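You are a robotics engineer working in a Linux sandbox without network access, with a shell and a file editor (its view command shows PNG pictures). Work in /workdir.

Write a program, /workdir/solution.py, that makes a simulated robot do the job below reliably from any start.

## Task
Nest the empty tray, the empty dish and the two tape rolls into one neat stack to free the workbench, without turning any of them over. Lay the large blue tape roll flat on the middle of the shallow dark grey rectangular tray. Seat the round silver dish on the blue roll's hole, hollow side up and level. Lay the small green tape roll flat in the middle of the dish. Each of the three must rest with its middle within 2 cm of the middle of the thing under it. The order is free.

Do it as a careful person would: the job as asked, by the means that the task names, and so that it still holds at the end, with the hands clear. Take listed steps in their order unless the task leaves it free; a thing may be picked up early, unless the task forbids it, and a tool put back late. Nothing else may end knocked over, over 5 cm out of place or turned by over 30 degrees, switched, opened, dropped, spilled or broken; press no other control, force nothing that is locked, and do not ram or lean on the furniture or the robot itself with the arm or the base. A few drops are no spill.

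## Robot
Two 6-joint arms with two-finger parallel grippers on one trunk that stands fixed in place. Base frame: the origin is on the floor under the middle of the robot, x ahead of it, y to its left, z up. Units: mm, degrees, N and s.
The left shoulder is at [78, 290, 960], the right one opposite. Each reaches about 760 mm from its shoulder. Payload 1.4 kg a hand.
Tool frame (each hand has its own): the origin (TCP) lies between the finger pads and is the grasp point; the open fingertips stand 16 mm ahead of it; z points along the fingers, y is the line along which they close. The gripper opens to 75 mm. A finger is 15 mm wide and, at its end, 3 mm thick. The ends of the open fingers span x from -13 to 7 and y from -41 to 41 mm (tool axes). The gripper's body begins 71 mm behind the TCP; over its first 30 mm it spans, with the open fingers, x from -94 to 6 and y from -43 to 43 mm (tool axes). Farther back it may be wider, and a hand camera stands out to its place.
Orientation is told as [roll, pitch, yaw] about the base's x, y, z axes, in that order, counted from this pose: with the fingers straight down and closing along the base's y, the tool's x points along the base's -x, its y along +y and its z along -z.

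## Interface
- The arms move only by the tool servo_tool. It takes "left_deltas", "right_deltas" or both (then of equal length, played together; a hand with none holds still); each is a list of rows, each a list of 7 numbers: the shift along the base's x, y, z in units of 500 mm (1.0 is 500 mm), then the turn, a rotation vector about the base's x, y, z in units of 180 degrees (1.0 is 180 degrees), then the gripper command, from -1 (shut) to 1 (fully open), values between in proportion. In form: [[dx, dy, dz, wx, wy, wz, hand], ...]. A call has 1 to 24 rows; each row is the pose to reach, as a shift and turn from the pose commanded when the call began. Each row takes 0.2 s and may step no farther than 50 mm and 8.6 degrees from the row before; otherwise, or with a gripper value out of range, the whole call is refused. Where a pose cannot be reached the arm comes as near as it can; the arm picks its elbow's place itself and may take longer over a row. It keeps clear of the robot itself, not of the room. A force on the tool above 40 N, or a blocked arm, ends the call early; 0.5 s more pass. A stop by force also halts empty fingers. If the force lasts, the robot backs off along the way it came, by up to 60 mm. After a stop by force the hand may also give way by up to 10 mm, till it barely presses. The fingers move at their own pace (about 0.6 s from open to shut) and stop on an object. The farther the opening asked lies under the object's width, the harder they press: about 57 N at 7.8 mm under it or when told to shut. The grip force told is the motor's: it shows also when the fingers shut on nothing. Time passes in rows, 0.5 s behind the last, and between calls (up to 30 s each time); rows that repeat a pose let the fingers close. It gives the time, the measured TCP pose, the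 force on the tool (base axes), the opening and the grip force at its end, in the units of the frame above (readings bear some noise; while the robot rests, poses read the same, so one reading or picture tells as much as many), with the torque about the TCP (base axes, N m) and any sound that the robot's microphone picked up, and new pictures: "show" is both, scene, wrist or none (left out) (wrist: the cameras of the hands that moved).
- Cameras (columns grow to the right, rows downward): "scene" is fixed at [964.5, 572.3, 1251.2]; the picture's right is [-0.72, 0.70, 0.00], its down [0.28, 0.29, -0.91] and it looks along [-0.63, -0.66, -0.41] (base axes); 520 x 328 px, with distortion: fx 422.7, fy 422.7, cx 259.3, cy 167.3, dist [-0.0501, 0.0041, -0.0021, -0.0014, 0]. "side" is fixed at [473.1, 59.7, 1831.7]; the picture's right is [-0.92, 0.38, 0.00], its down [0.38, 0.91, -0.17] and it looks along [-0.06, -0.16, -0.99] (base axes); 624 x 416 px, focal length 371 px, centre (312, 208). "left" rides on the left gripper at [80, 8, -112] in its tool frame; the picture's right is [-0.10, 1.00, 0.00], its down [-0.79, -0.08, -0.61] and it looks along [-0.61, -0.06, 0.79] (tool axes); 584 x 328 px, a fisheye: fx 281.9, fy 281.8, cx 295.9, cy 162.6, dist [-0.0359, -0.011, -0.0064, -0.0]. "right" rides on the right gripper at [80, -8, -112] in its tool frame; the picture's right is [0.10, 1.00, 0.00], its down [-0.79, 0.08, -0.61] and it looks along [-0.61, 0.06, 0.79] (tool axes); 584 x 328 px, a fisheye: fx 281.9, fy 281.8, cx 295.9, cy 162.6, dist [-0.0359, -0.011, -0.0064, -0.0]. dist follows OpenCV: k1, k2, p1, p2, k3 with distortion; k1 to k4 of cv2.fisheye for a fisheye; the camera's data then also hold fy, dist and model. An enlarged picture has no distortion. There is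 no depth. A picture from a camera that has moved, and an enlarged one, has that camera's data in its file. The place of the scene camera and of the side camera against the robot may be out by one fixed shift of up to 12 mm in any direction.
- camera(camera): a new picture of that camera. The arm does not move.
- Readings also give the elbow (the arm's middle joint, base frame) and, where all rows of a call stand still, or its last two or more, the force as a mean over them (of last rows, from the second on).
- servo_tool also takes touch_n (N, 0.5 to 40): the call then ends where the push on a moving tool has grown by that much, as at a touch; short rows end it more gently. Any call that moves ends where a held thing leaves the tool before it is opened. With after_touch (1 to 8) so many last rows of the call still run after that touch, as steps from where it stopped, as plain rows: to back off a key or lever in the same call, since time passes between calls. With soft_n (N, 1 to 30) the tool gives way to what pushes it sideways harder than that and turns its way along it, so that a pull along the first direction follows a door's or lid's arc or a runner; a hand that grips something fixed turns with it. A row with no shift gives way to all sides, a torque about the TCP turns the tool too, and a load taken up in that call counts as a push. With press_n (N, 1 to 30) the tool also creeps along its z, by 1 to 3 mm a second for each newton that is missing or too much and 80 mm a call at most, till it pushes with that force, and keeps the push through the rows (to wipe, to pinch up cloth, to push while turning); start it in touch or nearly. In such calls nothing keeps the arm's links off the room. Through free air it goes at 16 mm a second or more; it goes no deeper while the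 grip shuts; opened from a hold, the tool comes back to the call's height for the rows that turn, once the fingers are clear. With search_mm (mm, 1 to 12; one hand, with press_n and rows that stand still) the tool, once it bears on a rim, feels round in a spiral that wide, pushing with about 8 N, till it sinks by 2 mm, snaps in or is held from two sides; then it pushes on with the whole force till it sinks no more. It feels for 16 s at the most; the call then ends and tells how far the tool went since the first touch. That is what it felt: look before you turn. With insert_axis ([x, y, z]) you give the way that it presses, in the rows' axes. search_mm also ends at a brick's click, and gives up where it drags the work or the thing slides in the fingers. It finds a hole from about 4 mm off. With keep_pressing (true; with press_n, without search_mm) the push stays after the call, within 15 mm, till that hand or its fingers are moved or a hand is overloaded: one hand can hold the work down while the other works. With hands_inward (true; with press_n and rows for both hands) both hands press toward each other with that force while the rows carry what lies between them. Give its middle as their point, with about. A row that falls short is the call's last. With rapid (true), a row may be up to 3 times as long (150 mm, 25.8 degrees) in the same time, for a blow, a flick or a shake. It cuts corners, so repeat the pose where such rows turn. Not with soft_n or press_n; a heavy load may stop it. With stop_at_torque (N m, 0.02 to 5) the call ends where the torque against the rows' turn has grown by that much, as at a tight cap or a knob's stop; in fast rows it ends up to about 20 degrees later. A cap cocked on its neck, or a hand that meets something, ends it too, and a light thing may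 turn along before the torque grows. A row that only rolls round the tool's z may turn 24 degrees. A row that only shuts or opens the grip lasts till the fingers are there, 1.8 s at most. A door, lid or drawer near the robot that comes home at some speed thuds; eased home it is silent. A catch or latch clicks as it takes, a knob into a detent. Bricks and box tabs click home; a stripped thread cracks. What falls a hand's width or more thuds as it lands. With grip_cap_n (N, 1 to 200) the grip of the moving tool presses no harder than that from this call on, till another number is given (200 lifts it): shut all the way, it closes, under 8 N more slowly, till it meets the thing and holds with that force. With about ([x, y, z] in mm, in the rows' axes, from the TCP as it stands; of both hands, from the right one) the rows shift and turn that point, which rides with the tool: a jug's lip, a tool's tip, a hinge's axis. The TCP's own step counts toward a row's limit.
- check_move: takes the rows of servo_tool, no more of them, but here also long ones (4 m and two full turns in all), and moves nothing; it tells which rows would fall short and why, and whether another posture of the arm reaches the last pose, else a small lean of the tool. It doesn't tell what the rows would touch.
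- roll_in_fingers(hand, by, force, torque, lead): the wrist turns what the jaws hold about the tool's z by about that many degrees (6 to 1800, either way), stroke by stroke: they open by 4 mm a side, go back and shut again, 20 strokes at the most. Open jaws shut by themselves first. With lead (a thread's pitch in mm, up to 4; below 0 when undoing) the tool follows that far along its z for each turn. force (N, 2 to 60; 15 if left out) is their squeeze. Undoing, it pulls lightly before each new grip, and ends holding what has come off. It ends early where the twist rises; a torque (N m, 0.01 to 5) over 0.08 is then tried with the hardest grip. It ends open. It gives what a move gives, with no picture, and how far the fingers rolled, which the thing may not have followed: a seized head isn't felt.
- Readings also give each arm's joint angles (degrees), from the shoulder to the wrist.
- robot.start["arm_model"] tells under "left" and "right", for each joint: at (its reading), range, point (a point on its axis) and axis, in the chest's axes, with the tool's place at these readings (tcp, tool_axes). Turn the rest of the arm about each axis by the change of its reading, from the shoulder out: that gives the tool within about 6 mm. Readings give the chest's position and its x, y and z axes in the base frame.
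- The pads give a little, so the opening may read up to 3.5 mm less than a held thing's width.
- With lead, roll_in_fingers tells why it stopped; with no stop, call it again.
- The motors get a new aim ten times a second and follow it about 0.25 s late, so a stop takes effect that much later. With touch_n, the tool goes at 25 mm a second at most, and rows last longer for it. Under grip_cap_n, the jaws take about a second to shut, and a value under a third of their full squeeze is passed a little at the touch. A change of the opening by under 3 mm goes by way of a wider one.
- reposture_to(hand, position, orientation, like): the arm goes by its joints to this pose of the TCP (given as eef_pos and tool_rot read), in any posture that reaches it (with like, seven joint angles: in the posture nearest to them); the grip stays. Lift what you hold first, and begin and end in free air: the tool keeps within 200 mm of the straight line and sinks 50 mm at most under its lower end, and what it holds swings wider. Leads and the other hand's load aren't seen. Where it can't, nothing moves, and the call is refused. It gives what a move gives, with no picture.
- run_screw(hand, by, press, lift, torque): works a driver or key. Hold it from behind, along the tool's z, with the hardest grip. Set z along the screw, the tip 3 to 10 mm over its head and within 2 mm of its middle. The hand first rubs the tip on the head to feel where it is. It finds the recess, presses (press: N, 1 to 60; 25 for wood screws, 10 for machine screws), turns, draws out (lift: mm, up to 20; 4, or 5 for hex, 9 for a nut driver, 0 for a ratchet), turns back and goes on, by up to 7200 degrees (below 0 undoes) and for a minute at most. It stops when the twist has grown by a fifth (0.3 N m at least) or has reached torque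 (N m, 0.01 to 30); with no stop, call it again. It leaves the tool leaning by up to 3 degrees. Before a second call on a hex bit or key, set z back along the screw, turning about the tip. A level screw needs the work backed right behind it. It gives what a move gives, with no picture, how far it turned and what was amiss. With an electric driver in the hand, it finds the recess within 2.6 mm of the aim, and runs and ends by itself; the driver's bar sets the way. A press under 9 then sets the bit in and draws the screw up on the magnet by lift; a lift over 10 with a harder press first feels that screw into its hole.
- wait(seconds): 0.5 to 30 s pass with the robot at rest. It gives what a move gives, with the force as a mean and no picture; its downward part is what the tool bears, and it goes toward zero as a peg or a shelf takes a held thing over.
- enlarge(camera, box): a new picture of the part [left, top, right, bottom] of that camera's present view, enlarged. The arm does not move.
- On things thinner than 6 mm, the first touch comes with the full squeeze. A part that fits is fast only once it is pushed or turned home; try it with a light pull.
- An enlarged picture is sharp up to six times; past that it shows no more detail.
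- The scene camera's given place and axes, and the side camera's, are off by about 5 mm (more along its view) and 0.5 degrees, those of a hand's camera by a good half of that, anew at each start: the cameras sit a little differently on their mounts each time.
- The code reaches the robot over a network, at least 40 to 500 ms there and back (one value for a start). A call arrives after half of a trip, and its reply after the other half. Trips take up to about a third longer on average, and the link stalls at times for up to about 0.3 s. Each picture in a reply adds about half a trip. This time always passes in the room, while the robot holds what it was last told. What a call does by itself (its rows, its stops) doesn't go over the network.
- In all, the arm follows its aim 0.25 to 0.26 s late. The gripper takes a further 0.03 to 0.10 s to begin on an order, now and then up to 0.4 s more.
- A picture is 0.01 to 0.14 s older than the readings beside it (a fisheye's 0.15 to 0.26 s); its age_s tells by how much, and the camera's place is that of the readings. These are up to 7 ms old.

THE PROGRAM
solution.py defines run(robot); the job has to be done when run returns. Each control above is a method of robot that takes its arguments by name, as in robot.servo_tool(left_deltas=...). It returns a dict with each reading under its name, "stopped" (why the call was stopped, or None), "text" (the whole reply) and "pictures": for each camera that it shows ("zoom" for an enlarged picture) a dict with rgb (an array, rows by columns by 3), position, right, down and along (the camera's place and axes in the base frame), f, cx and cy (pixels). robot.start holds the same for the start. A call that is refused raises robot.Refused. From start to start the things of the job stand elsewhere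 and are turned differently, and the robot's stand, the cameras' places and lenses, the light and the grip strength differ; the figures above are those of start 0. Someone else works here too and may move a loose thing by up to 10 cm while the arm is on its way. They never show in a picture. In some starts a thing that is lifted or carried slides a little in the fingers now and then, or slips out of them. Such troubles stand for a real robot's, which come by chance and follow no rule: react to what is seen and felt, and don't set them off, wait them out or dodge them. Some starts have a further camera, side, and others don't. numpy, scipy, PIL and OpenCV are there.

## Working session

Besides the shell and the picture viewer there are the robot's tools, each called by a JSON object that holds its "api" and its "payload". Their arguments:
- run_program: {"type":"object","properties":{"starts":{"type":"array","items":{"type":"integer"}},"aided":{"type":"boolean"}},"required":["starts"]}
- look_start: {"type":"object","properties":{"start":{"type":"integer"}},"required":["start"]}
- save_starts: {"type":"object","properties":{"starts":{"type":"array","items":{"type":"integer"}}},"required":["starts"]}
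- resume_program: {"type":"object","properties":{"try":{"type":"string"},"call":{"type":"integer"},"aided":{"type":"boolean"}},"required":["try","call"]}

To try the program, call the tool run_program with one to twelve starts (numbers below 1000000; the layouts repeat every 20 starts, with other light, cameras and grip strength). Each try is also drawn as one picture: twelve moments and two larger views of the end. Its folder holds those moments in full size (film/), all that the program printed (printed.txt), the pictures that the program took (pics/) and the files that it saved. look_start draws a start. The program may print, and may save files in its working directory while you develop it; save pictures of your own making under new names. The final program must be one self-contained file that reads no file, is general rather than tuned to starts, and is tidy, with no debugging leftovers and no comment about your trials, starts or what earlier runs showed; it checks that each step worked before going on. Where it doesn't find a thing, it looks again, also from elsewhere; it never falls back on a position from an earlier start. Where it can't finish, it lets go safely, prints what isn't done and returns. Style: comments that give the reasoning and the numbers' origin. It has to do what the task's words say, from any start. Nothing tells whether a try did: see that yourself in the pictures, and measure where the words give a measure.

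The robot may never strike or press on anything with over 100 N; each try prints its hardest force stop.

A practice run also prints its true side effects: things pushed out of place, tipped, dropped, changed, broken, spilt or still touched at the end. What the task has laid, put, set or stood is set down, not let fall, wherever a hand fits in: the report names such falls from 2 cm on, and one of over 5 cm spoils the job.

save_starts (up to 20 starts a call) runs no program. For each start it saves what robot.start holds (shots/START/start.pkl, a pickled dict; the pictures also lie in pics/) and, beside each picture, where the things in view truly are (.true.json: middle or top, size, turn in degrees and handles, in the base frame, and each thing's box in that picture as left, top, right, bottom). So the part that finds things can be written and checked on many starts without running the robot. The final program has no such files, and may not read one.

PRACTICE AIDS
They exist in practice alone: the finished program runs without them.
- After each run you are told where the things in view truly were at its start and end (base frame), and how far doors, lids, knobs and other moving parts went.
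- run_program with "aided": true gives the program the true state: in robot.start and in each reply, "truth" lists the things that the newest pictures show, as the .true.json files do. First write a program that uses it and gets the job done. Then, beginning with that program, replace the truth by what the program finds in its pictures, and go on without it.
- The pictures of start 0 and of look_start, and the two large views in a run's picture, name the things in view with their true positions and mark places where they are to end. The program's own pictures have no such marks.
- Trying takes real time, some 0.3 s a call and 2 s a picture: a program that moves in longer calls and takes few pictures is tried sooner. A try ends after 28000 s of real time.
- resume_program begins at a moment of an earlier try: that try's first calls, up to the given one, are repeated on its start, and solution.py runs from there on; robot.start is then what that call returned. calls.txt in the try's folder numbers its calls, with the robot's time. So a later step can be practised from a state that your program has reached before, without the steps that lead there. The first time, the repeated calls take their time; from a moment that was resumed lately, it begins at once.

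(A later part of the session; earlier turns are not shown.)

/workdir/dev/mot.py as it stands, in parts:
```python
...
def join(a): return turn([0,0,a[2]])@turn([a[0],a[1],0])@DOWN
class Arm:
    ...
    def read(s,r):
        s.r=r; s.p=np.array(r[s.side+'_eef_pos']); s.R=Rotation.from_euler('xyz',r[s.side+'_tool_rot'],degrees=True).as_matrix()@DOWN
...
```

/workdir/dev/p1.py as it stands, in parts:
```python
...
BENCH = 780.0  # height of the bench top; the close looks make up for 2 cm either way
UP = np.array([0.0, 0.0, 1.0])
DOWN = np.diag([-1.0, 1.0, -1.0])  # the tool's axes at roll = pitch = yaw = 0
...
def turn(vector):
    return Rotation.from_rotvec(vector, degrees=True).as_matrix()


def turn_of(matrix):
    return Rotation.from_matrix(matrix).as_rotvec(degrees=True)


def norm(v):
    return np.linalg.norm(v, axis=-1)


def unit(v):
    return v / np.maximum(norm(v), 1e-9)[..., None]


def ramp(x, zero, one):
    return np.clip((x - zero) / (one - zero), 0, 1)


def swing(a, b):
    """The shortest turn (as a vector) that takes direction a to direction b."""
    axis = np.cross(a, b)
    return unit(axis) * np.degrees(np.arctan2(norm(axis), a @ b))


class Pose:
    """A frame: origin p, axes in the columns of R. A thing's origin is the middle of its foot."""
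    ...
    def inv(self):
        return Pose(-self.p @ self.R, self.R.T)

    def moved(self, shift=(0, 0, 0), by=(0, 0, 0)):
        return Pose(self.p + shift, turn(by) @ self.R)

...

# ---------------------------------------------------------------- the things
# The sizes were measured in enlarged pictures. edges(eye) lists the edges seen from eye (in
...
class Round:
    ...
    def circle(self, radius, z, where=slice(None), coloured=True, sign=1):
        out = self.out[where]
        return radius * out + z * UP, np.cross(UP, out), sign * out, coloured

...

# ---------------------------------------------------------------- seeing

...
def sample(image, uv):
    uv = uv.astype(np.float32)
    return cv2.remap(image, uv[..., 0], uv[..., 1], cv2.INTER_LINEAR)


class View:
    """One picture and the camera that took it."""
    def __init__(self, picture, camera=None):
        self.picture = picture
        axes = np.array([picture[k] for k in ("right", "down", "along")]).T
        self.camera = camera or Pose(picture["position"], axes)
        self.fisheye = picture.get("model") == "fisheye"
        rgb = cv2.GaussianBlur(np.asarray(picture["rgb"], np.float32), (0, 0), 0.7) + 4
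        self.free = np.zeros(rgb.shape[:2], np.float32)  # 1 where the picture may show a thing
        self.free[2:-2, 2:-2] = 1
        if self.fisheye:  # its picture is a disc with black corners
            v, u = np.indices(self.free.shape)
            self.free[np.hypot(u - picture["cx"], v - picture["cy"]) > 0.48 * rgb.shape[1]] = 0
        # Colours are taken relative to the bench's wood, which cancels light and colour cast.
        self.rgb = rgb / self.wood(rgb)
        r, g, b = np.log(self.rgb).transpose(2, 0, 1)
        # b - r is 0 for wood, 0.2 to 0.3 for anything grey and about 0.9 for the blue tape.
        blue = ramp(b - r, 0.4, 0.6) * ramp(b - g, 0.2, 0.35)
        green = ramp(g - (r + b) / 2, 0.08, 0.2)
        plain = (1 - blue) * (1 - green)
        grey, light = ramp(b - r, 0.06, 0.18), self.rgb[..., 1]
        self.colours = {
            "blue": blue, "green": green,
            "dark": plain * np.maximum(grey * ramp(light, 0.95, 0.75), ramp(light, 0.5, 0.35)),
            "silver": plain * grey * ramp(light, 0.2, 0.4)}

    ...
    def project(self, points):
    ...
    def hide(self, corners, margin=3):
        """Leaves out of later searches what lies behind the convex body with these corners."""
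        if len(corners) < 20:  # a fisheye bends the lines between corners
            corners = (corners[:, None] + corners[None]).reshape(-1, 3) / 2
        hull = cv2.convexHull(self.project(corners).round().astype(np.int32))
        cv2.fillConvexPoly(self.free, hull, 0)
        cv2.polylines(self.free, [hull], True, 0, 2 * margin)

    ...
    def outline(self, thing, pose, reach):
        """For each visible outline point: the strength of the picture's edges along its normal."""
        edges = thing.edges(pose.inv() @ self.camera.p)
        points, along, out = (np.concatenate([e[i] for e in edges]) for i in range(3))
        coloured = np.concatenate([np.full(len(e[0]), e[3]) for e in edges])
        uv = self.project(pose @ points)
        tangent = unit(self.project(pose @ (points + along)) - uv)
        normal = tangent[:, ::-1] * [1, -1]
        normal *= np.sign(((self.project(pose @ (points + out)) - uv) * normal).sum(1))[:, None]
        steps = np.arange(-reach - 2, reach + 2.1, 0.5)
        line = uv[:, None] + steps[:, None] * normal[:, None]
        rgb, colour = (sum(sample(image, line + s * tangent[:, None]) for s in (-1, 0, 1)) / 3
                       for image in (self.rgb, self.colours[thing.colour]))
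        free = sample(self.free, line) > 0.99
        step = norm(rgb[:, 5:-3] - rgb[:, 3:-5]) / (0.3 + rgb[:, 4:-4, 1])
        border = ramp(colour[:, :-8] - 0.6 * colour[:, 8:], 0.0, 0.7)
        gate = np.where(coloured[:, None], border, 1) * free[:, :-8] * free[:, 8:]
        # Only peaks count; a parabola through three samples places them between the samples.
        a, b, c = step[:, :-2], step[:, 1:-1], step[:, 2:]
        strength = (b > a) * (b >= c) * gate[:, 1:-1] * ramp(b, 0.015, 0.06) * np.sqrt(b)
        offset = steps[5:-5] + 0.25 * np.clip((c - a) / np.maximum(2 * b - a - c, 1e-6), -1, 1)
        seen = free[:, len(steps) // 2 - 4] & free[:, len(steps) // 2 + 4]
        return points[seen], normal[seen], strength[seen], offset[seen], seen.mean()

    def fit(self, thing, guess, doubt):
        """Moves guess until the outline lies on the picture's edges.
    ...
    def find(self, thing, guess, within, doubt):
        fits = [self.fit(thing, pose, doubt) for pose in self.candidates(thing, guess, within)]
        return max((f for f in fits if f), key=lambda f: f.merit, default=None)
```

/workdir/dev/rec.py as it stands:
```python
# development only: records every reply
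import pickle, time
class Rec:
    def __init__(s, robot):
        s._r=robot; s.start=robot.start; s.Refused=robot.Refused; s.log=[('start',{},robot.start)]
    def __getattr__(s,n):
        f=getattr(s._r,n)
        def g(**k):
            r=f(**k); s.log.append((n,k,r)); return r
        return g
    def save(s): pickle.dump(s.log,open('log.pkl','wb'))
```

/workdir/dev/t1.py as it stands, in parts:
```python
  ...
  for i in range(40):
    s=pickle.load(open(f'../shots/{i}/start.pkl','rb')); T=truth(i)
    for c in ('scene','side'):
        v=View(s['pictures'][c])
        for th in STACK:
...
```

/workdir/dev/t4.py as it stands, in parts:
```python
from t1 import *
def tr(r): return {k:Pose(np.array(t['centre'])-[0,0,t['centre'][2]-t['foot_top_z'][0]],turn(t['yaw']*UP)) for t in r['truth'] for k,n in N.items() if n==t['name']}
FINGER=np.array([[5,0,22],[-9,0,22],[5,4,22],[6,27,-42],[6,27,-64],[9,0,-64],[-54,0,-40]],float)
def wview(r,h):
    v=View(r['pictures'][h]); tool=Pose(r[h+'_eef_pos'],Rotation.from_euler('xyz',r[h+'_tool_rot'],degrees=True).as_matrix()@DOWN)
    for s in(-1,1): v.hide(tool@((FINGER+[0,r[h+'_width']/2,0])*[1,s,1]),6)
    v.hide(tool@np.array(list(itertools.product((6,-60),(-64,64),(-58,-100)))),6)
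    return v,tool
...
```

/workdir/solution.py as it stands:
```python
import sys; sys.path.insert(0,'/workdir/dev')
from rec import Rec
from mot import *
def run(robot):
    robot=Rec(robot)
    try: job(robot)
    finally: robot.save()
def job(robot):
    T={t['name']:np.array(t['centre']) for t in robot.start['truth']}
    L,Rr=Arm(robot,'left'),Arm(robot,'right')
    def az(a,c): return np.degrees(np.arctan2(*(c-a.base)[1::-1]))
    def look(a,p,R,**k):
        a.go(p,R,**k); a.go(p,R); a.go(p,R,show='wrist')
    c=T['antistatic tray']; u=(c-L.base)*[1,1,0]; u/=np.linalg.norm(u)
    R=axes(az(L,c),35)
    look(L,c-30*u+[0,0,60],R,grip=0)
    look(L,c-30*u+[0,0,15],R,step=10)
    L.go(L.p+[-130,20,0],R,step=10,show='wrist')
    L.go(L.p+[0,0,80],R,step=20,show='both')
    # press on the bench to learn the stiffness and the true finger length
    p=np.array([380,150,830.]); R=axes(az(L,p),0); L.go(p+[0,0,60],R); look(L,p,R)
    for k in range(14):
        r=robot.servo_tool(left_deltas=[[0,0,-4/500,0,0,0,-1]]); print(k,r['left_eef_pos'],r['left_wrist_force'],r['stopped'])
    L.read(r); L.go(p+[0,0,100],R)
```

{"api": "run_program", "payload": {"starts": [0], "aided": true}}

```text
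start 0: the program ran to its end; ended at 29 s after 27 calls; force stops 0; side effects: memory tray was pushed out of place; picture: runs/005_start0/film.png
truly, at the start (base frame, mm): masking tape middle [616.0, -214.0, 792.0], turned -88.0 degrees; antistatic tray middle [615.0, 18.0, 788.0], turned 108.0 degrees; screw dish middle [487.0, 263.0, 794.0], turned 53.0 degrees; insulating tape middle [401.0, -61.0, 789.0], turned 170.0 degrees; spare eight-pin plug middle [608.0, -446.0, 785.0], turned -90.0 degrees; six-pin plug middle [610.0, -540.0, 785.0], turned -90.0 degrees; two-pin plug middle [611.0, -556.0, 785.0], turned -90.0 degrees; spare plug lead middle [641.0, -490.0, 784.0]; spare plug lead middle [644.0, -488.0, 783.0]; spare plug lead middle [646.0, -487.0, 782.0]; spare plug lead middle [648.0, -485.0, 782.0]
truly, at the end (base frame, mm): masking tape middle [616.0, -214.0, 792.0], turned -88.0 degrees; antistatic tray middle [491.0, 42.0, 788.0], turned 108.0 degrees; screw dish middle [487.0, 263.0, 794.0], turned 53.0 degrees; insulating tape middle [401.0, -61.0, 789.0], turned 170.0 degrees; mains lead middle [711.0, 157.0, 790.0]; wall plug middle [660.0, 370.0, 835.0], turned -90.0 degrees; spare eight-pin plug middle [608.0, -446.0, 785.0], turned -90.0 degrees; six-pin plug middle [610.0, -540.0, 785.0], turned -90.0 degrees; bench socket switch middle [738.0, 370.0, 827.0], turned to -12.0 degrees (shut -12.0, open 12.0); spare plug lead middle [641.0, -490.0, 784.0]; spare plug lead middle [644.0, -488.0, 783.0]; spare plug lead middle [646.0, -487.0, 782.0]; spare plug lead middle [648.0, -485.0, 782.0]
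truly, parts that move: power supply switch turns from -12 (shut) to 12 (open) degrees: -12 at the start, -12 to -12 on the way, -12 at the end; bench socket switch turns from -12 (shut) to 12 (open) degrees: -12 at the start, -12 to -12 on the way, -12 at the end
left t 2.4 err [-2.7 -0.6  3.9] [0.1 0.3 0.2] F [-12.0, 5.4, 0.1] None
left t 3.2 err [1.1 0.2 0.4] [-0.1 -0.1 -0. ] F [-5.6, 2.3, 0.1] None
left t 4.0 err [ 1.5 -1.4 -0.1] [-0.3 -0.4 -0.1] F [-8.5, 3.8, -0.3] None
left t 5.7 err [ 1.  -0.5  5. ] [-0.2 -0.4  0. ] F [-3.1, 1.8, 2.5] None
left t 6.4 err [ 0.2 -0.5  1.5] [-0.  -0.2 -0. ] F [-8.1, 4.6, 0.5] None
left t 7.2 err [ 0.4 -0.2  1.5] [-0.  -0.2 -0. ] F [-3.9, 1.1, 1.8] None
left t 10.6 err [13.5 -2.8 -0.8] [-1.1 -1.9 -0.1] F [4.7, -2.1, -0.1] None
left t 12.3 err [-16.8  10.1 -20.5] [ 2.4  3.7 -0.2] F [-4.8, 2.5, -1.3] None
left t 13.7 err [ 1.  -4.7 10. ] [-0.4 -1.3  0.2] F [-7.5, 1.7, -1.1] None
left t 14.7 err [ 3.3 -0.2  4.4] [-0.3 -0.6  0.4] F [2.9, -1.4, 1.1] None
left t 15.5 err [-0.7 -0.1 -1. ] [-0.   0.4  0.1] F [0.3, -0.5, 1.2] None
left t 16.3 err [-0.6  0.1 -1. ] [0.2 0.4 0.1] F [-0.9, 0.7, 0.4] None
0 [380.8, 149.9, 826.7] [-2.3, 1.7, 2.0] None
1 [380.4, 150.5, 822.9] [-0.1, -0.6, 1.2] None
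2 [380.9, 150.1, 818.4] [3.4, -0.7, 1.3] None
3 [380.8, 150.0, 813.9] [-0.3, 0.3, 1.8] None
4 [380.3, 150.0, 810.4] [-1.3, -0.8, 1.2] None
5 [380.3, 150.0, 806.3] [1.0, -0.7, 2.7] None
6 [380.7, 150.2, 802.2] [0.2, 0.0, 1.6] None
7 [380.9, 149.7, 798.0] [-1.7, 1.0, 1.4] None
8 [380.9, 150.0, 795.9] [-2.6, 0.7, 3.9] None
9 [380.8, 149.7, 795.6] [0.2, 0.3, 6.3] None
10 [380.9, 149.7, 795.5] [-0.5, 0.2, 6.7] None
11 [380.9, 149.7, 795.2] [-0.6, -0.4, 9.4] None
12 [380.9, 149.7, 795.1] [-1.8, 1.1, 11.4] None
13 [381.1, 150.2, 794.8] [-2.1, 0.6, 14.0] None
left t 28.7 err [ -5.4   3.3 -32.4] [ 0.6  1.5 -0.3] F [0.2, -0.4, -2.7] None
```

```bash
cd /workdir/dev; cat > t5.py <<'E'
from t1 import *
from scipy.optimize import least_squares
np.set_printoptions(precision=2)
class Fingers:
    colour='dark'
    def __init__(s,g): s.g=g
    def edges(s,eye=None):
        g=s.g; E=[]
        for k,sg in enumerate((-1,1)):
            h=g[3+4*k:7+4*k]
            for a,b,out,n in (((1,0,g[0]),(-5,0,g[0]),(0,-1,0),5),((g[1],0,10),(g[2],0,-25),(0,-1,0),12),((4,h[0],13),(4,h[1],0),(0,1,0),10),((4,h[2],-12),(4,h[3],-38),(0,1,0),10),((4,.8,g[0]),(4,1.8,g[0]),(0,0,1),3)):
                a,b=((np.array(q,float)+[0,37.5,0])*[1,sg,1] for q in(a,b)); P=np.linspace(a,b,n)
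                E.append((P,0*P+unit(b-a),0*P+np.array(out)*[1,sg,1],True))
        return E
VS=[]
for i in range(40):
    s=pickle.load(open(f'../shots/{i}/start.pkl','rb'))
    for h in('left','right'):
        tool=Pose(s[h+'_eef_pos'],Rotation.from_euler('xyz',s[h+'_tool_rot'],degrees=True).as_matrix()@DOWN); VS.append((View(s['pictures'][h]),tool))
g=np.array([17,-13,-38,4,7,11,22,4,7,11,22.])
for it in range(6):
    F=Fingers(g); fits=[v.fit(F,t,[4,4,4,.3,.3,.3]) for v,t in VS]
    sh=np.array([t.inv()@f.pose.p for f,(v,t) in zip(fits,VS)]); sup=np.array([f.support for f in fits]); ok=sup>np.percentile(sup,15)-.01
    print(g,'mean L',sh[::2][ok[::2]].mean(0),'R',sh[1::2][ok[1::2]].mean(0),'sd',sh[ok].std(0),np.percentile(sup,[0,5,20,50]))
    obs=[]
    for f,(v,t),o in zip(fits,VS,ok):
        if not o: continue
        P,n,st,off,_=v.outline(F,f.pose,4); b=st.argmax(1); r=np.arange(len(P)); obs.append((v,f.pose.moved(-t.R@sh[ok].mean(0)),v.project(f.pose@P)+off[r,b,None]*n,n*(st[r,b,None]>.05)))
    def res(g):
        P=np.concatenate([e[0] for e in Fingers(g).edges()]); return np.concatenate([((v.project(p@P)-u)*n).sum(1) for v,p,u,n in obs])
    g=least_squares(res,g,loss='cauchy').x
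print(sh[:2],abs(sh).max(0))
E
python3 t5.py
```

```text
[ 17. -13. -38.   4.   7.  11.  22.   4.   7.  11.  22.] mean L [ 0.56 -0.25 -3.1 ] R [ 0.59 -0.84 -4.2 ] sd [2.3  1.75 2.79] [0.82 0.88 0.9  0.93]
[ 15.77 -10.45 -32.96   4.99   7.29  10.36  21.36   3.91   6.29   9.31  20.33] mean L [ 0.35 -0.1  -0.27] R [ 0.71 -0.7  -2.08] sd [2.4  1.79 2.86] [0.79 0.8  0.82 0.88]
[ 17.7   -8.8  -32.58   5.44   7.78  10.79  21.79   4.05   6.41   9.21  20.05] mean L [-0.11  0.05  0.78] R [ 0.32 -0.21 -2.19] sd [2.44 1.79 2.94] [0.62 0.64 0.74 0.84]
[ 17.51  -8.52 -32.31   5.28   7.61  10.62  21.6    4.03   6.37   9.14  19.97] mean L [-0.1   0.02  1.08] R [ 0.47 -0.31 -1.97] sd [2.45 1.77 2.97] [0.64 0.7  0.76 0.84]
[ 17.65  -8.24 -32.2    5.34   7.68  10.69  21.66   4.04   6.39   9.18  20.02] mean L [-0.17  0.04  1.13] R [ 0.37 -0.28 -1.88] sd [2.46 1.78 2.95] [0.64 0.7  0.75 0.84]
[ 17.68  -8.24 -32.25   5.34   7.67  10.68  21.65   4.03   6.38   9.18  20.03] mean L [-0.15  0.04  1.09] R [ 0.32 -0.44 -1.59] sd [2.47 1.78 2.87] [0.64 0.7  0.76 0.84]
[[-2.87  0.71  6.12]
 [ 1.91  2.44 -4.42]] [6.13 4.26 6.89]
```

```bash
cd /workdir/dev; cat >> t5.py <<'E'
ims=[]
for j in (2,3,6,7):
    v,t=VS[j]; im=cv2.resize(v.picture['rgb'][105:235,160:440,::-1],None,fx=3.2,fy=3.2,interpolation=cv2.INTER_CUBIC)
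    for e in F.edges():
        for u in v.project(fits[j].pose@e[0]): cv2.circle(im,tuple((((u-[160,105]+.5)*3.2-.5)*8).round().astype(int)),9,(0,0,255),-1,cv2.LINE_AA,3)
    ims.append(im)
cv2.imwrite('a.png',np.vstack([np.hstack(ims[:2]),np.hstack(ims[2:])]))
for k in (0,1):
    M=[]
    for f,(v,t) in list(zip(fits,VS))[k::2]:
        P,n,st,off,_=v.outline(F,f.pose,4); b=st.argmax(1); r=np.arange(len(P)); M.append(np.where(st[r,b]>.05,off[r,b],np.nan))
    print(np.nanmedian(M,0).round(1)); print(np.isnan(M).sum(0))
print(np.corrcoef(sh.T))
E
python3 t5.py | tail -12
```

```text
 -0.3 -0.1 -0.2 -0.2 -2.5  0.2  0.4 -1.3 -1.1 -1.2 -1.1 -1.2  0.2  0.5  0.6  0.8  0.8  0.7  0.7  0.6  0.5  0.3  0.3  0.2  0.2  0.2  0.1  0.1  0.2  0.2  0.2  0.2  0.2
  0.2  0.   0.   0.   0.   0.   0.   0.   0.1  0.1  0.   0.1  0.1  0.2]
[ 1  1  0  0  0  0  0  1  1  0  0  0  0  0  0  0  0  0  0  0  0  0  0  0  0  0  0  0  0  0  0  1  0  0  0  0  0 29  6  0  0  0  1  1  1  0  0  0  0  0  0  0  0  0  1  0
  0  0  0  0  0  0  0  0  0  0  0  0  0  0  0  0  0  0  0  0  0  1  0  0]
[-1.8 -1.8 -1.8 -1.9 -1.9 -0.8 -0.6 -0.5 -0.4 -0.4 -0.6 -0.7 -0.9 -1.  -1.1 -1.2 -1.4 -0.3 -0.3 -0.3 -0.3 -0.4 -0.3 -0.3 -0.3 -0.4 -0.4 -0.1 -0.1 -0.1 -0.1 -0.1 -0.1
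 -0.1 -0.1 -0.1 -0.2  1.9  1.4  1.5  0.1  0.1  0.1  0.1  0.   2.   2.3  2.7  2.9  3.   3.   3.1  3.   2.9  3.   3.   3.  -0.  -0.  -0.  -0.  -0.1 -0.  -0.  -0.  -0.1
 -0.1  0.2  0.2  0.2  0.2  0.2  0.2  0.2  0.2  0.2  0.2  0.8  0.8  1. ]
[ 0  0  0  0  0  0  0  0  0  0  0  0  0  0  0  0  0  0  0  0  0  0  0  0  0  0  0  0  0  0  0  0  0  0  0  0  0 17  4  0  0  0  0  0  0  0  0  0  1  0  1  2  2  3  4  6
  3  0  0  0  0  0  0  0  0  0  0  0  0  0  0  0  1  0  0  0  0  1  1  1]
[[ 1.   -0.18 -0.47]
 [-0.18  1.    0.05]
 [-0.47  0.05  1.  ]]
```

View /workdir/dev/a.png

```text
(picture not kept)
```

```bash
cd /workdir/dev; cat > t5.py <<'E'
from t1 import *
from scipy.optimize import least_squares
np.set_printoptions(precision=2)
class Fingers:
    colour='dark'
    def __init__(s,g): s.g=g.reshape(2,4,2,3)
    def edges(s,eye=None):
        E=[]
        for k,sg in enumerate((-1,1)):
            for (a,b),out,n in zip(s.g[k],((0,-1,0),(0,1,0),(0,1,0),(0,0,1)),(12,12,12,6)):
                P=np.linspace(a,b,n)
                E.append((P,0*P+unit(b-a),0*P+np.array(out)*[1,sg,1],True))
        return E
VS=[]
for i in range(40):
    s=pickle.load(open(f'../shots/{i}/start.pkl','rb'))
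    for h in('left','right'):
        tool=Pose(s[h+'_eef_pos'],Rotation.from_euler('xyz',s[h+'_tool_rot'],degrees=True).as_matrix()@DOWN); VS.append((View(s['pictures'][h]),tool))
g0=np.array([[[[-9,-38,10],[-32,-37.7,-25]],[[3,-42,13],[3,-45,1]],[[3,-48.5,-12],[3,-59.5,-38]],[[3,-39.4,17],[3,-40.2,17]]],
 [[[-9,37.5,10],[-32,37,-25]],[[3,41.5,13],[3,44,1]],[[3,47,-12],[3,58,-38]],[[3,39,17],[3,39.8,17]]]]).ravel(); g=g0.copy()
W=np.full((2,4,2,3),.7); W[:,3,:,1]=100; W=W.ravel()
for it in range(7):
    F=Fingers(g); fits=[v.fit(F,t,[4,4,4,.3,.3,.3]) for v,t in VS]
    sh=np.array([t.inv()@f.pose.p for f,(v,t) in zip(fits,VS)]); sup=np.array([f.support for f in fits]); ok=sup>np.percentile(sup,10)-.01
    m=[sh[k::2][ok[k::2]].mean(0) for k in (0,1)]
    print('mean',*m,'sd',sh[ok].std(0),np.percentile(sup,[0,5,20,50]))
    obs=[]
    for j,(f,(v,t),o) in enumerate(zip(fits,VS,ok)):
        if not o: continue
        P,n,st,off,_=v.outline(F,f.pose,4); b=st.argmax(1); r=np.arange(len(P)); obs.append((v,f.pose.moved(-t.R@m[j%2]),v.project(f.pose@P)+off[r,b,None]*n,n*(st[r,b,None]>.05)))
    def res(g):
        G=g.reshape(2,4,2,3)
        P=np.concatenate([e[0] for e in Fingers(g).edges()]); return np.concatenate([((v.project(p@P)-u)*n).sum(1) for v,p,u,n in obs]+[(g-g0)*W,30*(G[:,3,0,::2]-G[:,3,1,::2]).ravel()])
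    g=least_squares(res,g,loss='soft_l1',max_nfev=15).x
print(g.reshape(8,6).round(1).tolist()); print(sh[:2],abs(sh).max(0)); print(np.corrcoef(sh.T)); print(np.sqrt(np.diag(fits[0].spread)))
E
python3 t5.py
```

```text
mean [0.3  0.05 2.55] [ 0.48 -0.57  1.36] sd [2.29 1.78 2.9 ] [0.79 0.83 0.86 0.95]
mean [-0.3  -0.01  0.61] [ 0.07  0.   -0.48] sd [2.36 1.82 2.97] [0.93 0.96 0.98 1.  ]
mean [0.03 0.1  0.24] [ 0.06 -0.   -0.34] sd [2.39 1.83 2.87] [0.93 0.98 0.99 1.  ]
mean [-0.1  -0.08  0.53] [ 0.01  0.02 -0.38] sd [2.4  1.83 3.  ] [0.93 0.98 0.99 1.  ]
mean [-0.13 -0.04  0.32] [ 0.05 -0.01 -0.41] sd [2.39 1.82 2.95] [0.93 0.96 0.99 1.  ]
mean [-0.2   0.16  0.69] [ 0.08  0.01 -0.4 ] sd [2.32 1.79 2.98] [0.93 0.98 0.99 1.  ]
mean [ 0.14 -0.05  0.13] [ 0.07 -0.09 -0.28] sd [2.4  1.84 2.87] [0.93 0.98 0.99 1.  ]
[[-14.8, -39.8, 14.0, -46.3, -41.6, -20.6], [4.4, -42.3, 13.1, 4.4, -44.5, 0.9], [5.6, -46.1, -12.4, 6.2, -56.3, -38.4], [3.4, -39.4, 19.2, 3.4, -40.2, 19.2], [-13.6, 38.2, 12.7, -44.0, 39.9, -20.7], [2.2, 43.1, 13.2, 1.9, 45.6, 1.2], [1.3, 49.7, -11.4, 1.4, 60.6, -37.4], [3.3, 39.0, 19.3, 3.3, 39.8, 19.3]]
[[-2.79  0.45  5.97]
 [ 2.05  2.22 -4.15]] [5.84 4.14 7.76]
[[ 1.   -0.18 -0.53]
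 [-0.18  1.    0.1 ]
 [-0.53  0.1   1.  ]]
[0.29 0.21 0.7  0.22 0.24 0.25]
```

```bash
cd /workdir/dev; python3 - <<'E'
s=open('p1.py').read()
a=s.index('# ---------------------------------------------------------------- the things')
b=s.index('# ---------------------------------------------------------------- seeing')
s=s[:a]+'''# ---------------------------------------------------------------- the things and the hand
# The sizes were measured in enlarged pictures. In a thing's own frame:
#   edges(eye)  lists the edges seen from eye as (points, tangents, outward directions, kind).
#               A "colour" or "foot" edge has the thing's colour on its inner side only, a
#               "plain" one is any step in shade;
#   outside     is the distance from the outline seen from above, negative inside;
#   gap         is the distance of points from the thing's walls.

@dataclass
class Grip:
    """Where the fingers take a round thing."""
    radius: float  # from the thing's axis to the point between the fingers, at its top
    lean: float  # of the gripped wall
    depth: float  # of the fingertips under the top, which leaves them 4 to 6 mm off the floor
    width: float  # of what is gripped
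    opening: float  # on the way in
    release: float  # on the way out, where there is less room


class Round:
    yaws = (0,)
    _angles = np.radians(np.arange(0, 360, 5))
    out = np.c_[np.cos(_angles), np.sin(_angles), 0 * _angles]

    def circle(self, radius, z, kind, where=slice(None), sign=1):
        out = self.out[where]
        return radius * out + z * UP, np.cross(UP, out), sign * out, kind

    def outside(self, x, y):
        return np.hypot(x, y) - self.radius

    def corners(self):
        return np.r_[self.radius * self.out + self.height * UP, self.foot * self.out]


class Roll(Round):
    def __init__(self, name, colour, radius, core, height, grip):
        self.name, self.colour, self.grip = name, colour, grip
        self.radius = self.foot = radius
        self.core = core  # outer radius of the cardboard core, which is 3 mm thick
        self.height = self.seat = height  # seat: the height at which it bears the next thing

    def edges(self, eye):
        near = self.out @ eye > self.radius
        found = [self.circle(self.radius, 0, "foot", near),
                 self.circle(self.radius, self.height, "plain", near)]
        if eye[2] - self.height > 0.1 * norm(eye):  # else the top is seen edge on
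            found += [self.circle(self.radius, self.height, "colour", ~near),
                      self.circle(self.core, self.height, "colour", sign=-1)]
        if near.sum() > 12:  # the two upright lines where the wall turns away
            aside = np.degrees(np.arccos(self.radius / norm(eye[:2])))
            for angle in (-aside, aside):
                out = turn(angle * UP) @ unit(eye * [1, 1, 0])
                points = self.radius * out + np.linspace(2, self.height - 2, 8)[:, None] * UP
                found.append((points, 0 * points + UP, 0 * points + out, "colour"))
        return found

    def gap(self, x, y, z):
        r = np.hypot(x, y)
        return np.maximum(np.maximum(r - self.radius, self.core - 3 - r), z - self.height)


class Dish(Round):
    name, colour = "dish", "silver"
    radius, foot, height, seat, core = 62.0, 47.5, 26.0, 6.0, 0.0
    grip = Grip(radius=61, lean=31, depth=17, width=2, opening=22, release=20)

    def edges(self, eye):
        floor = self.foot * self.out + self.seat * UP
        at_rim = floor + (eye - floor) * (self.height - self.seat) / max(eye[2] - self.seat, 1)
        below = self.out @ eye - self.foot > np.tan(np.radians(self.grip.lean + 12)) * eye[2]
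        return [self.circle(self.radius, self.height, "plain"),
                self.circle(self.foot, self.seat, "plain", norm(at_rim[:, :2]) < self.radius - 5),
                self.circle(self.foot - 1, 0.3, "plain", below & (eye[2] < 0.45 * norm(eye)))]

    def gap(self, x, y, z):
        lean = np.radians(self.grip.lean)
        across = (np.hypot(x, y) - self.grip.radius) * np.cos(lean) - (z - self.height) * np.sin(lean)
        return np.maximum(abs(across) - 1, z - self.height)


class Tray:
    name, colour = "tray", "dark"
    half = np.array([63.6, 75.6])
    radius, height, seat, core = 99.0, 16.0, 3.0, 0.0
    yaws = range(0, 180, 6)

    def edges(self, eye):
        found = []
        for axis, sign in itertools.product((0, 1), (-1, 1)):
            out, along = sign * np.eye(3)[axis], np.eye(3)[1 - axis]
            z = 1.0 if out @ eye > self.half[axis] else self.height - 0.5  # the edges are rounded
            steps = np.linspace(-1, 1, 28)[:, None] * (self.half[1 - axis] - 8)
            points = out * self.half[axis] + steps * along + z * UP
            found.append((points, 0 * points + along, 0 * points + out, "colour"))
        return found

    def outside(self, x, y):
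        return np.maximum(abs(x) - self.half[0], abs(y) - self.half[1])

    def corners(self):
        return box(*np.outer(self.half, (-1, 1)), (0, self.height))

    def gap(self, x, y, z):
        return np.maximum(abs(self.outside(x, y) + 1.5) - 2, z - self.height)


TRAY, DISH = Tray(), Dish()
# The blue roll is wider than the jaws and is taken by its wall; the green one fits between them.
BLUE = Roll("blue roll", "blue", 56.0, 41.0, 25.0,
            Grip(radius=47, lean=0, depth=20, width=18, opening=40, release=28))
GREEN = Roll("green roll", "green", 31.0, 20.4, 19.0,
             Grip(radius=0, lean=0, depth=15, width=62, opening=75, release=72))
STACK = (TRAY, BLUE, DISH, GREEN)
UNDER = dict(zip(STACK[1:], STACK))


class Hand:
    """The gripper's shape in the tool frame, measured in the hand cameras' pictures."""
    colour = "dark"
    # Per fully open finger: inner edge, outer edge at the tip, outer edge farther up, end.
    _lines = np.array([
        [-14.8, -39.8, 14.0, -46.3, -41.6, -20.6], [4.4, -42.3, 13.1, 4.4, -44.5, 0.9],
        [5.6, -46.1, -12.4, 6.2, -56.3, -38.4], [3.4, -39.4, 19.2, 3.4, -40.2, 19.2],
        [-13.6, 38.2, 12.7, -44.0, 39.9, -20.7], [2.2, 43.1, 13.2, 1.9, 45.6, 1.2],
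        [1.3, 49.7, -11.4, 1.4, 60.6, -37.4], [3.3, 39.0, 19.3, 3.3, 39.8, 19.3]]).reshape(8, 2, 3)
    # A finger is a wedge: 10 mm wide and 3 mm thick at its end, wider towards -x farther up.
    face = np.array([(x, 0, z) for z in (16, 12, 8, 4, 0, -5, -12, -20, -30, -42)
                     for x in np.linspace(5, -5 - 0.8 * (16 - z), 4)])
    back = face + np.interp(face[:, 2], (-42, -12, 0, 16), (24, 11, 7, 3.5))[:, None] * [0, 1, 0]
    body = np.r_[box((6, -44, -94), (-60, 0, 60), (-62,)), box((-15, -110), (-50, 50), (-140,))]
    camera = box((64, 80, 96), (-24, 0, 24), (-96, -112, -128))

    def edges(self, eye):
        found = []
        for i, (a, b) in enumerate(self._lines):
            points = np.linspace(a, b, 6 if i % 4 == 3 else 12)
            out = ((0, -a[1], 0), (0, a[1], 0), (0, a[1], 0), UP)[i % 4]
            found.append((points, 0 * points + unit(b - a), 0 * points + np.sign(out), "colour"))
        return found

    def fingers(self, opening):
        one = np.r_[self.face, self.back] + [0, opening / 2, 0]
        return one, one * [1, -1, 1]

    def points(self, opening):
        return np.concatenate([*self.fingers(opening), self.body, self.camera])


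HAND = Hand()


'''+s[b:]
s=s.replace('''def swing(a, b):''','''def box(xs, ys, zs):
    return np.array(list(itertools.product(xs, ys, zs)), float)


def swing(a, b):''')
s=s.replace('''        edges = thing.edges(pose.inv() @ self.camera.p)
''','''        edges = [e for e in thing.edges(pose.inv() @ self.camera.p)
                 if e[3] != "foot" or thing not in self.sunk]
''').replace("np.full(len(e[0]), e[3]) for","np.full(len(e[0]), e[3] != \"plain\") for")
s=s.replace('''        self.fisheye = picture''','''        self.sunk = set()  # things whose foot is hidden by the rim of what they lie in
        self.fisheye = picture''')
s+='''

# ---------------------------------------------------------------- moving

def angles(R):
    """A tool's orientation as lean (two numbers) and heading. A load stays level while only
    the heading changes, and a heading never wraps within the wrist's range."""
    *_, z, w = Rotation.from_matrix(R @ DOWN).as_quat(canonical=True)
    heading = 2 * np.degrees(np.arctan2(z, w))
    return np.r_[turn_of(turn(-heading * UP) @ R @ DOWN)[:2], heading]


def between(a, b, step):
    """Tool poses from a (left out) to b, at most step mm and 7 degrees apart."""
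    first, last = angles(a.R), angles(b.R)
    count = int(max(norm(b.p - a.p) / step, norm(last - first) / 7)) + 1
    return [Pose(p, turn(w * UP) @ turn(w * [1, 1, 0]) @ DOWN)
            for p, w in zip(np.linspace(a.p, b.p, count + 1), np.linspace(first, last, count + 1))][1:]


class Setback(Exception):
    """A step did not work; the job looks again and goes on from what it finds."""


class Arm:
    """One arm. Its methods take true poses, as far as the last look has told the truth."""

    def __init__(self, robot, side):
        self.robot, self.side = robot, side
        start = robot.start
        self.base = np.array([*start["arm_model"][side]["point"][0][:2], 0]) + start["chest position"]
        self.note(start)
        self.aim = self.reading  # the commanded pose
        self.trim = np.zeros(6)  # from reading to aim: what the soft joints lag by
        self.error = np.zeros(6)  # from reading to truth
        self.opening = 75.0
        self.held = self.grip = None  # a thing and its pose in the tool frame
        self.parked = False
        self.picture = start["pictures"][side]
        self.mount = self.reading.inv() @ View(self.picture).camera
        self.mount_support = 0.5
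        self.calibrate()

    def note(self, reply):
        rpy = Rotation.from_euler("xyz", reply[self.side + "_tool_rot"], degrees=True)
        self.reading = Pose(reply[self.side + "_eef_pos"], rpy.as_matrix() @ DOWN)
        self.width = reply[self.side + "_width"]

    def calibrate(self):
        """The camera sits up to 7 mm off on its mount; the open fingers in its picture tell how."""
        if self.mount_support < 0.95 and self.width > 74.5:
            fit = View(self.picture, self.mount).fit(HAND, Pose(), (4, 4, 4, 0.3, 0.3, 0.3))
            if fit and fit.support > self.mount_support:
                self.mount, self.mount_support = fit.pose.inv() @ self.mount, fit.support

    @property
    def tool(self):
        return self.reading.moved(self.error[:3], self.error[3:])

    def as_read(self, pose):
        return pose.moved(-self.error[:3], -self.error[3:])

    def outward(self, point):
        return unit((point - self.base) * [1, 1, 0])

    def strain(self, pose):
        """0 for an easy pose, 1 at the end of the reach or of a joint's range.

        The link lengths are those of arm_model: shoulder 20 mm off the base axis, upper arm
        264, forearm 252 (cranked by 13.8 degrees), wrist 74, and the TCP 166 ahead and 44 aside.
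        """
        x, _, z = pose.R.T
        wrist = pose.p - 166.3 * z - 44 * x - self.base
        out = unit(wrist * [1, 1, 0])
        aside = np.array([-out[1], out[0], 0])
        pitch = np.arctan2(z @ out, -z[2])
        ahead, above = wrist @ out - 74 * np.sin(pitch) - 20, wrist[2] + 74 * np.cos(pitch)
        span = np.hypot(ahead, above)
        bend = np.arccos(np.clip((span ** 2 + 252.2 ** 2 - 264 ** 2) / (2 * 252.2 * span), -1, 1))
        wrist_pitch = 90 - 13.8 + np.degrees(np.arctan2(above, ahead) - bend - pitch)
        wrist_yaw = np.degrees(np.arcsin(np.clip(z @ aside, -1, 1)))
        wrist_roll = np.degrees(np.arccos(np.clip(-x @ (out * np.cos(pitch) + UP * np.sin(pitch)), -1, 1)))
        return max(0, (span - 450) / 63, (230 - ahead) / 90, (abs(wrist_pitch) - 65) / 20,
                   (abs(wrist_yaw) - 55) / 28, (wrist_roll - 85) / 29)

    def within_reach(self, pose):
        """The pose, drawn in towards the shoulder as far as need be: a row that falls short
        would end its call."""
        for back in range(0, 120, 2):
            near = pose.moved(-back * self.outward(pose.p))
            if self.strain(near) <= 1.02:
                return near
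        return pose

    def send(self, aims, show="none"):
        """Commands these poses, one a row."""
        while aims:
            part, aims = aims[:24], aims[24:]
            rows = [np.r_[(a.p - self.aim.p) / 500, turn_of(a.R @ self.aim.R.T) / 180,
                          self.opening / 37.5 - 1].tolist() for a in part]
            reply = self.robot.servo_tool(**{self.side + "_deltas": rows}, show=show)
            self.note(reply)
            self.aim = part[-1]
            short = "out of reach" in reply["text"]
            if reply["stopped"] or short:
                self.aim = self.reading.moved(self.trim[:3], self.trim[3:])
            if reply["stopped"]:
                raise Setback(reply["stopped"])
        return reply

    def follow(self, poses, step=45, free=True):
        """Goes through these poses. Only in free air does the miss at the end tell the trim."""
        aims = [self.aim]
        for pose in poses:
            aim = self.as_read(pose).moved(self.trim[:3], self.trim[3:])
            aims += between(aims[-1], self.within_reach(aim), step)
        self.send(aims[1:])
        if free:
            self.trim = np.r_[np.clip(self.aim.p - self.reading.p, -25, 25),
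                              np.clip(turn_of(self.aim.R @ self.reading.R.T), -5, 5)]

    def settle(self, pose, tolerance):
        """Friction stops the joints some mm short, so the command is moved on by the miss."""
        for _ in range(4):
            if norm(self.tool.p - pose.p) <= tolerance:
                break
            self.follow([pose])
        if norm(self.tool.p - pose.p) > tolerance + 25:
            raise Setback(f"the {self.side} arm did not get where it was sent")

    def move(self, pose, tolerance=1.5, step=15):
        self.follow([pose], step)
        self.settle(pose, tolerance)

    def set_opening(self, opening):
        self.opening = opening
        self.send([self.aim] * 4)

    def masked_view(self, tool, opening):
        view = View(self.picture, tool @ self.mount)
        for finger in HAND.fingers(opening):
            view.hide(tool @ np.r_[finger, finger[finger[:, 2] < -40] - 22 * UP], 4)
        view.hide(tool @ box((6, -60), (-64, 64), (-58, -100)), 4)
        return view

    def view(self):
        """A picture at rest. It is 0.26 s old at most, which the still row outlasts."""
        self.picture = self.send([self.aim], show="wrist")["pictures"][self.side]
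        self.calibrate()
        return self.masked_view(self.tool, self.width)


# ---------------------------------------------------------------- planning

def grasp(thing, side, tilt):
    """The tool's pose in the thing's frame.

    The fingers lie flat on the gripped wall. Within that plane they may be tilted, which
    is what gives the arm its reach: about 480 mm upright, 680 mm at 50 degrees.
    """
    grip = thing.grip
    R = turn([0, -tilt, 0]) @ DOWN
    face = HAND.face @ R.T
    rise = -grip.depth - face[:, 2].min()
    middle = face[face[:, 2] + rise < 0, 0].mean()
    wall = Pose([0, side * grip.radius, thing.height], turn([-side * grip.lean, 0, 0]))
    return wall @ Pose([-middle, 0, rise], R)


def drawn_out(tool, by):
    """The tool moved up within the plane of its fingers, so that they slide off a wall."""
    y = tool.R[:, 1]
    return tool.moved(by * unit(UP - (UP @ y) * y))


def spun(pose, heading):
    return pose @ Pose(R=turn(heading * UP))


def without_spin(pose):
    return Pose(pose.p, turn(swing(UP, pose.R[:, 2])))


@dataclass
class Plan:
    cost: float
    arm: Arm
    grasp: Pose
    heading: float


# ---------------------------------------------------------------- the job

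FIXED = (20, 20, 3, 0.5, 0.5, 10)  # doubt (x, y, z, turns) of a fixed camera's guess,
FRESH = (20, 20, 12, 4, 4, 10)  # of a hand camera's after a long way,
CLOSE = (4, 4, 3, 1.5, 1.5, 2)  # and after a short one


class Job:
    def __init__(self, robot):
        self.robot = robot
        self.arms = [Arm(robot, "left"), Arm(robot, "right")]
        self.fixed = [name for name in ("side", "scene") if name in robot.start["pictures"]]
        self.where = {}  # poses of the things that lie somewhere and have been found
        self.flat = set()  # those known to lie level, on the bench or on their seat
        self.last = {}  # where lost things were seen last

    # ---- finding

    def scan(self, pictures):
        """Rough places from the fixed cameras, for the things that are missing."""
        views = [View(picture) for picture in pictures]
        for thing in STACK:
            if thing in self.where or any(arm.held is thing for arm in self.arms):
                continue
            # Only the rolls have their colours; glare may take much of their outline.
            least = 0.15 if isinstance(thing, Roll) else 0.5
            fits = [(fit.merit + 0.3 * abs(view.camera.R[2, 2]), fit) for view in views
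                    if (fit := view.find(thing, Pose([500, 0, BENCH]), 550, FIXED))
                    and fit.support > least and fit.seen > 0.6 and self.reachable(fit.pose.p)]
            if fits:  # a view from above is the truer one
                self.lay(thing, max(fits, key=lambda f: f[0])[1].pose, BENCH)

    def reachable(self, point):
        return point[0] > 200 and min(norm((point - arm.base)[:2]) for arm in self.arms) < 790

    def lay(self, thing, pose, z):
        R = turn(swing(pose.R[:, 2], UP)) @ pose.R if thing is TRAY else np.eye(3)
        self.where[thing] = Pose([*pose.p[:2], z], R)
        self.flat.add(thing)

    def lose(self, thing):
        self.last[thing] = self.where.pop(thing)
        self.flat.discard(thing)

    def find_missing(self):
        """Looks where a thing was last, then with the fixed cameras, then over the whole bench."""
        for thing in STACK:
            if thing not in self.where and thing in self.last:
                self.survey(self.last.pop(thing).p, 200)
        if len(self.where) < len(STACK):
            for arm in self.arms:
                self.park(arm)
            self.scan([self.robot.camera(camera=name)["pictures"][name] for name in self.fixed])
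        for y, x in itertools.product((300, 80, -80, -300), (420, 620)):
            if len(self.where) < len(STACK):
                self.survey(np.array([x, y, BENCH]), 250)
        if len(self.where) < len(STACK):
            raise Setback("not found: " + ", ".join(t.name for t in STACK if t not in self.where))

    def survey(self, point, within):
        """Looks round point for the missing things, from well above and short of it."""
        point = np.array([*point[:2], BENCH])
        arm = self.nearest_arm(point)
        out = arm.outward(point)
        R = turn(np.degrees(np.arctan2(out[1], out[0])) * UP) @ turn([0, -10, 0]) @ DOWN
        back = np.clip(norm((point - arm.base)[:2]) - 280, 0, 70)
        self.travel(arm, arm.within_reach(Pose(point - back * out + 190 * UP, R)), 75)
        view = arm.view()
        for thing in STACK:
            if thing not in self.where:
                fit = self.locate(view, thing, Pose(point), within, FRESH)
                if fit and self.reachable(fit.pose.p):
                    self.where[thing] = fit.pose
                    self.judge(thing)

    def nearest_arm(self, point):
        """An arm that is out already is preferred to fetching the other."""
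        return min(self.arms, key=lambda arm: norm(point - arm.base) + 130 * arm.parked)

    def locate(self, view, thing, guess, within, doubt):
        """The thing's pose in a hand camera's view, or None."""
        fits = [view.fit(thing, guess, doubt)]
        if not (fits[0] and fits[0].support > 0.8 and doubt is CLOSE):
            fits.append(view.find(thing, guess, within, np.maximum(doubt, (20, 20, 0, 0, 0, 10))))
        if thing not in self.flat and thing is not TRAY and not any(f and f.merit > 0.8 for f in fits):
            # It may lean on something.
            for lean, axis in itertools.product((12, 26), Round.out[::9]):
                leaning = Pose(guess.p + 0.5 * lean * UP, turn(lean * axis))
                fits.append(view.find(thing, leaning, within, (20, 20, 15, 8, 8, 10)))
        best = max((f for f in fits if f), key=lambda f: f.merit, default=None)
        enough = 0.15 if best is fits[0] and doubt is CLOSE else 0.45
        return best if best and best.support > 0.6 and best.seen > enough else None

    def overlap(self, a, b):
        if a is TRAY:
            a, b = b, a
        x, y, _ = self.where[b].inv() @ self.where[a].p
        return b.outside(x, y) < a.radius - 2

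    def pile(self, thing):
        """The thing and all that lie over or under it."""
        return [t for t in STACK if t in self.where and (t is thing or self.overlap(t, thing))]

    def look_at_load(self, arm, view):
        """Measures how the held thing sits in the fingers, as it may slide at any time."""
        thing, guess = arm.held, arm.tool @ arm.grip
        fit = view.fit(thing, guess, (4, 4, 4, 4, 4, 1))
        if not (fit and fit.support > 0.8):  # it can only shift and swing between the pads
            fits = [view.fit(thing, arm.tool @ Pose([x, 0, 8 + z], turn([0, a, 0])) @ Pose(-8 * UP) @ arm.grip,
                             (6, 6, 6, 6, 6, 1))
                    for x, z, a in itertools.product((-7, 0, 7), (0, 7), (-24, -16, -8, 0, 8, 16, 24))]
            fit = max((f for f in fits if f), key=lambda f: f.merit, default=None)
        if fit and fit.support > 0.55:
            arm.grip = arm.tool.inv() @ fit.pose
        else:
            raise Setback(f"the {thing.name} is not seen in the fingers")
        view.hide(fit.pose @ thing.corners())

    def look(self, arm, target, doubt):
        """Measures target and its pile with the hand camera; returns the fits by thing.

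        A thing known to lie level at a known height shows how far the arm's readings are off.
        """
        view = arm.view()
        if arm.held:
            self.look_at_load(arm, view)
        pile = sorted(self.pile(target), key=lambda t: (t is TRAY, -self.where[t].p[2]))
        view.sunk = set(pile[:-1])
        fits, shift = {}, np.zeros(3)
        for thing in pile:  # from the top down, as the upper ones hide the lower
            fit = self.locate(view, thing, self.where[thing].moved(shift), 30 if fits else 130, doubt)
            if fit:
                fits[thing], shift = fit, fit.pose.p - self.where[thing].p
            view.hide((fit.pose if fit else self.where[thing].moved(shift)) @ thing.corners())
        fix = Pose()
        anchors = [t for t in fits if t in self.flat]
        if anchors:
            anchor = min(anchors, key=lambda t: np.trace(fits[t].spread[2:5, 2:5]))
            seen, known = fits[anchor].pose, self.where[anchor]
            R = turn(swing(seen.R[:, 2], UP))
            if anchor is TRAY:  # its heading shows the hand's, unless someone has turned it
                twist = (turn_of(known.R @ (R @ seen.R).T)[2] + 90) % 180 - 90
                if abs(twist + arm.error[5]) < 8 and norm(seen.p - known.p) < 40:
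                    R = turn(twist * UP) @ R
            fix = Pose([*seen.p[:2], known.p[2]], R) @ Pose(-seen.p)
            tool = fix @ arm.tool
            arm.error = np.r_[tool.p - arm.reading.p, turn_of(tool.R @ arm.reading.R.T)]
        for thing in pile:
            if thing in fits:
                fits[thing].pose = pose = fix @ fits[thing].pose
            else:
                pose = self.where[thing].moved(shift * [1, 1, 0])
            if thing in self.flat:
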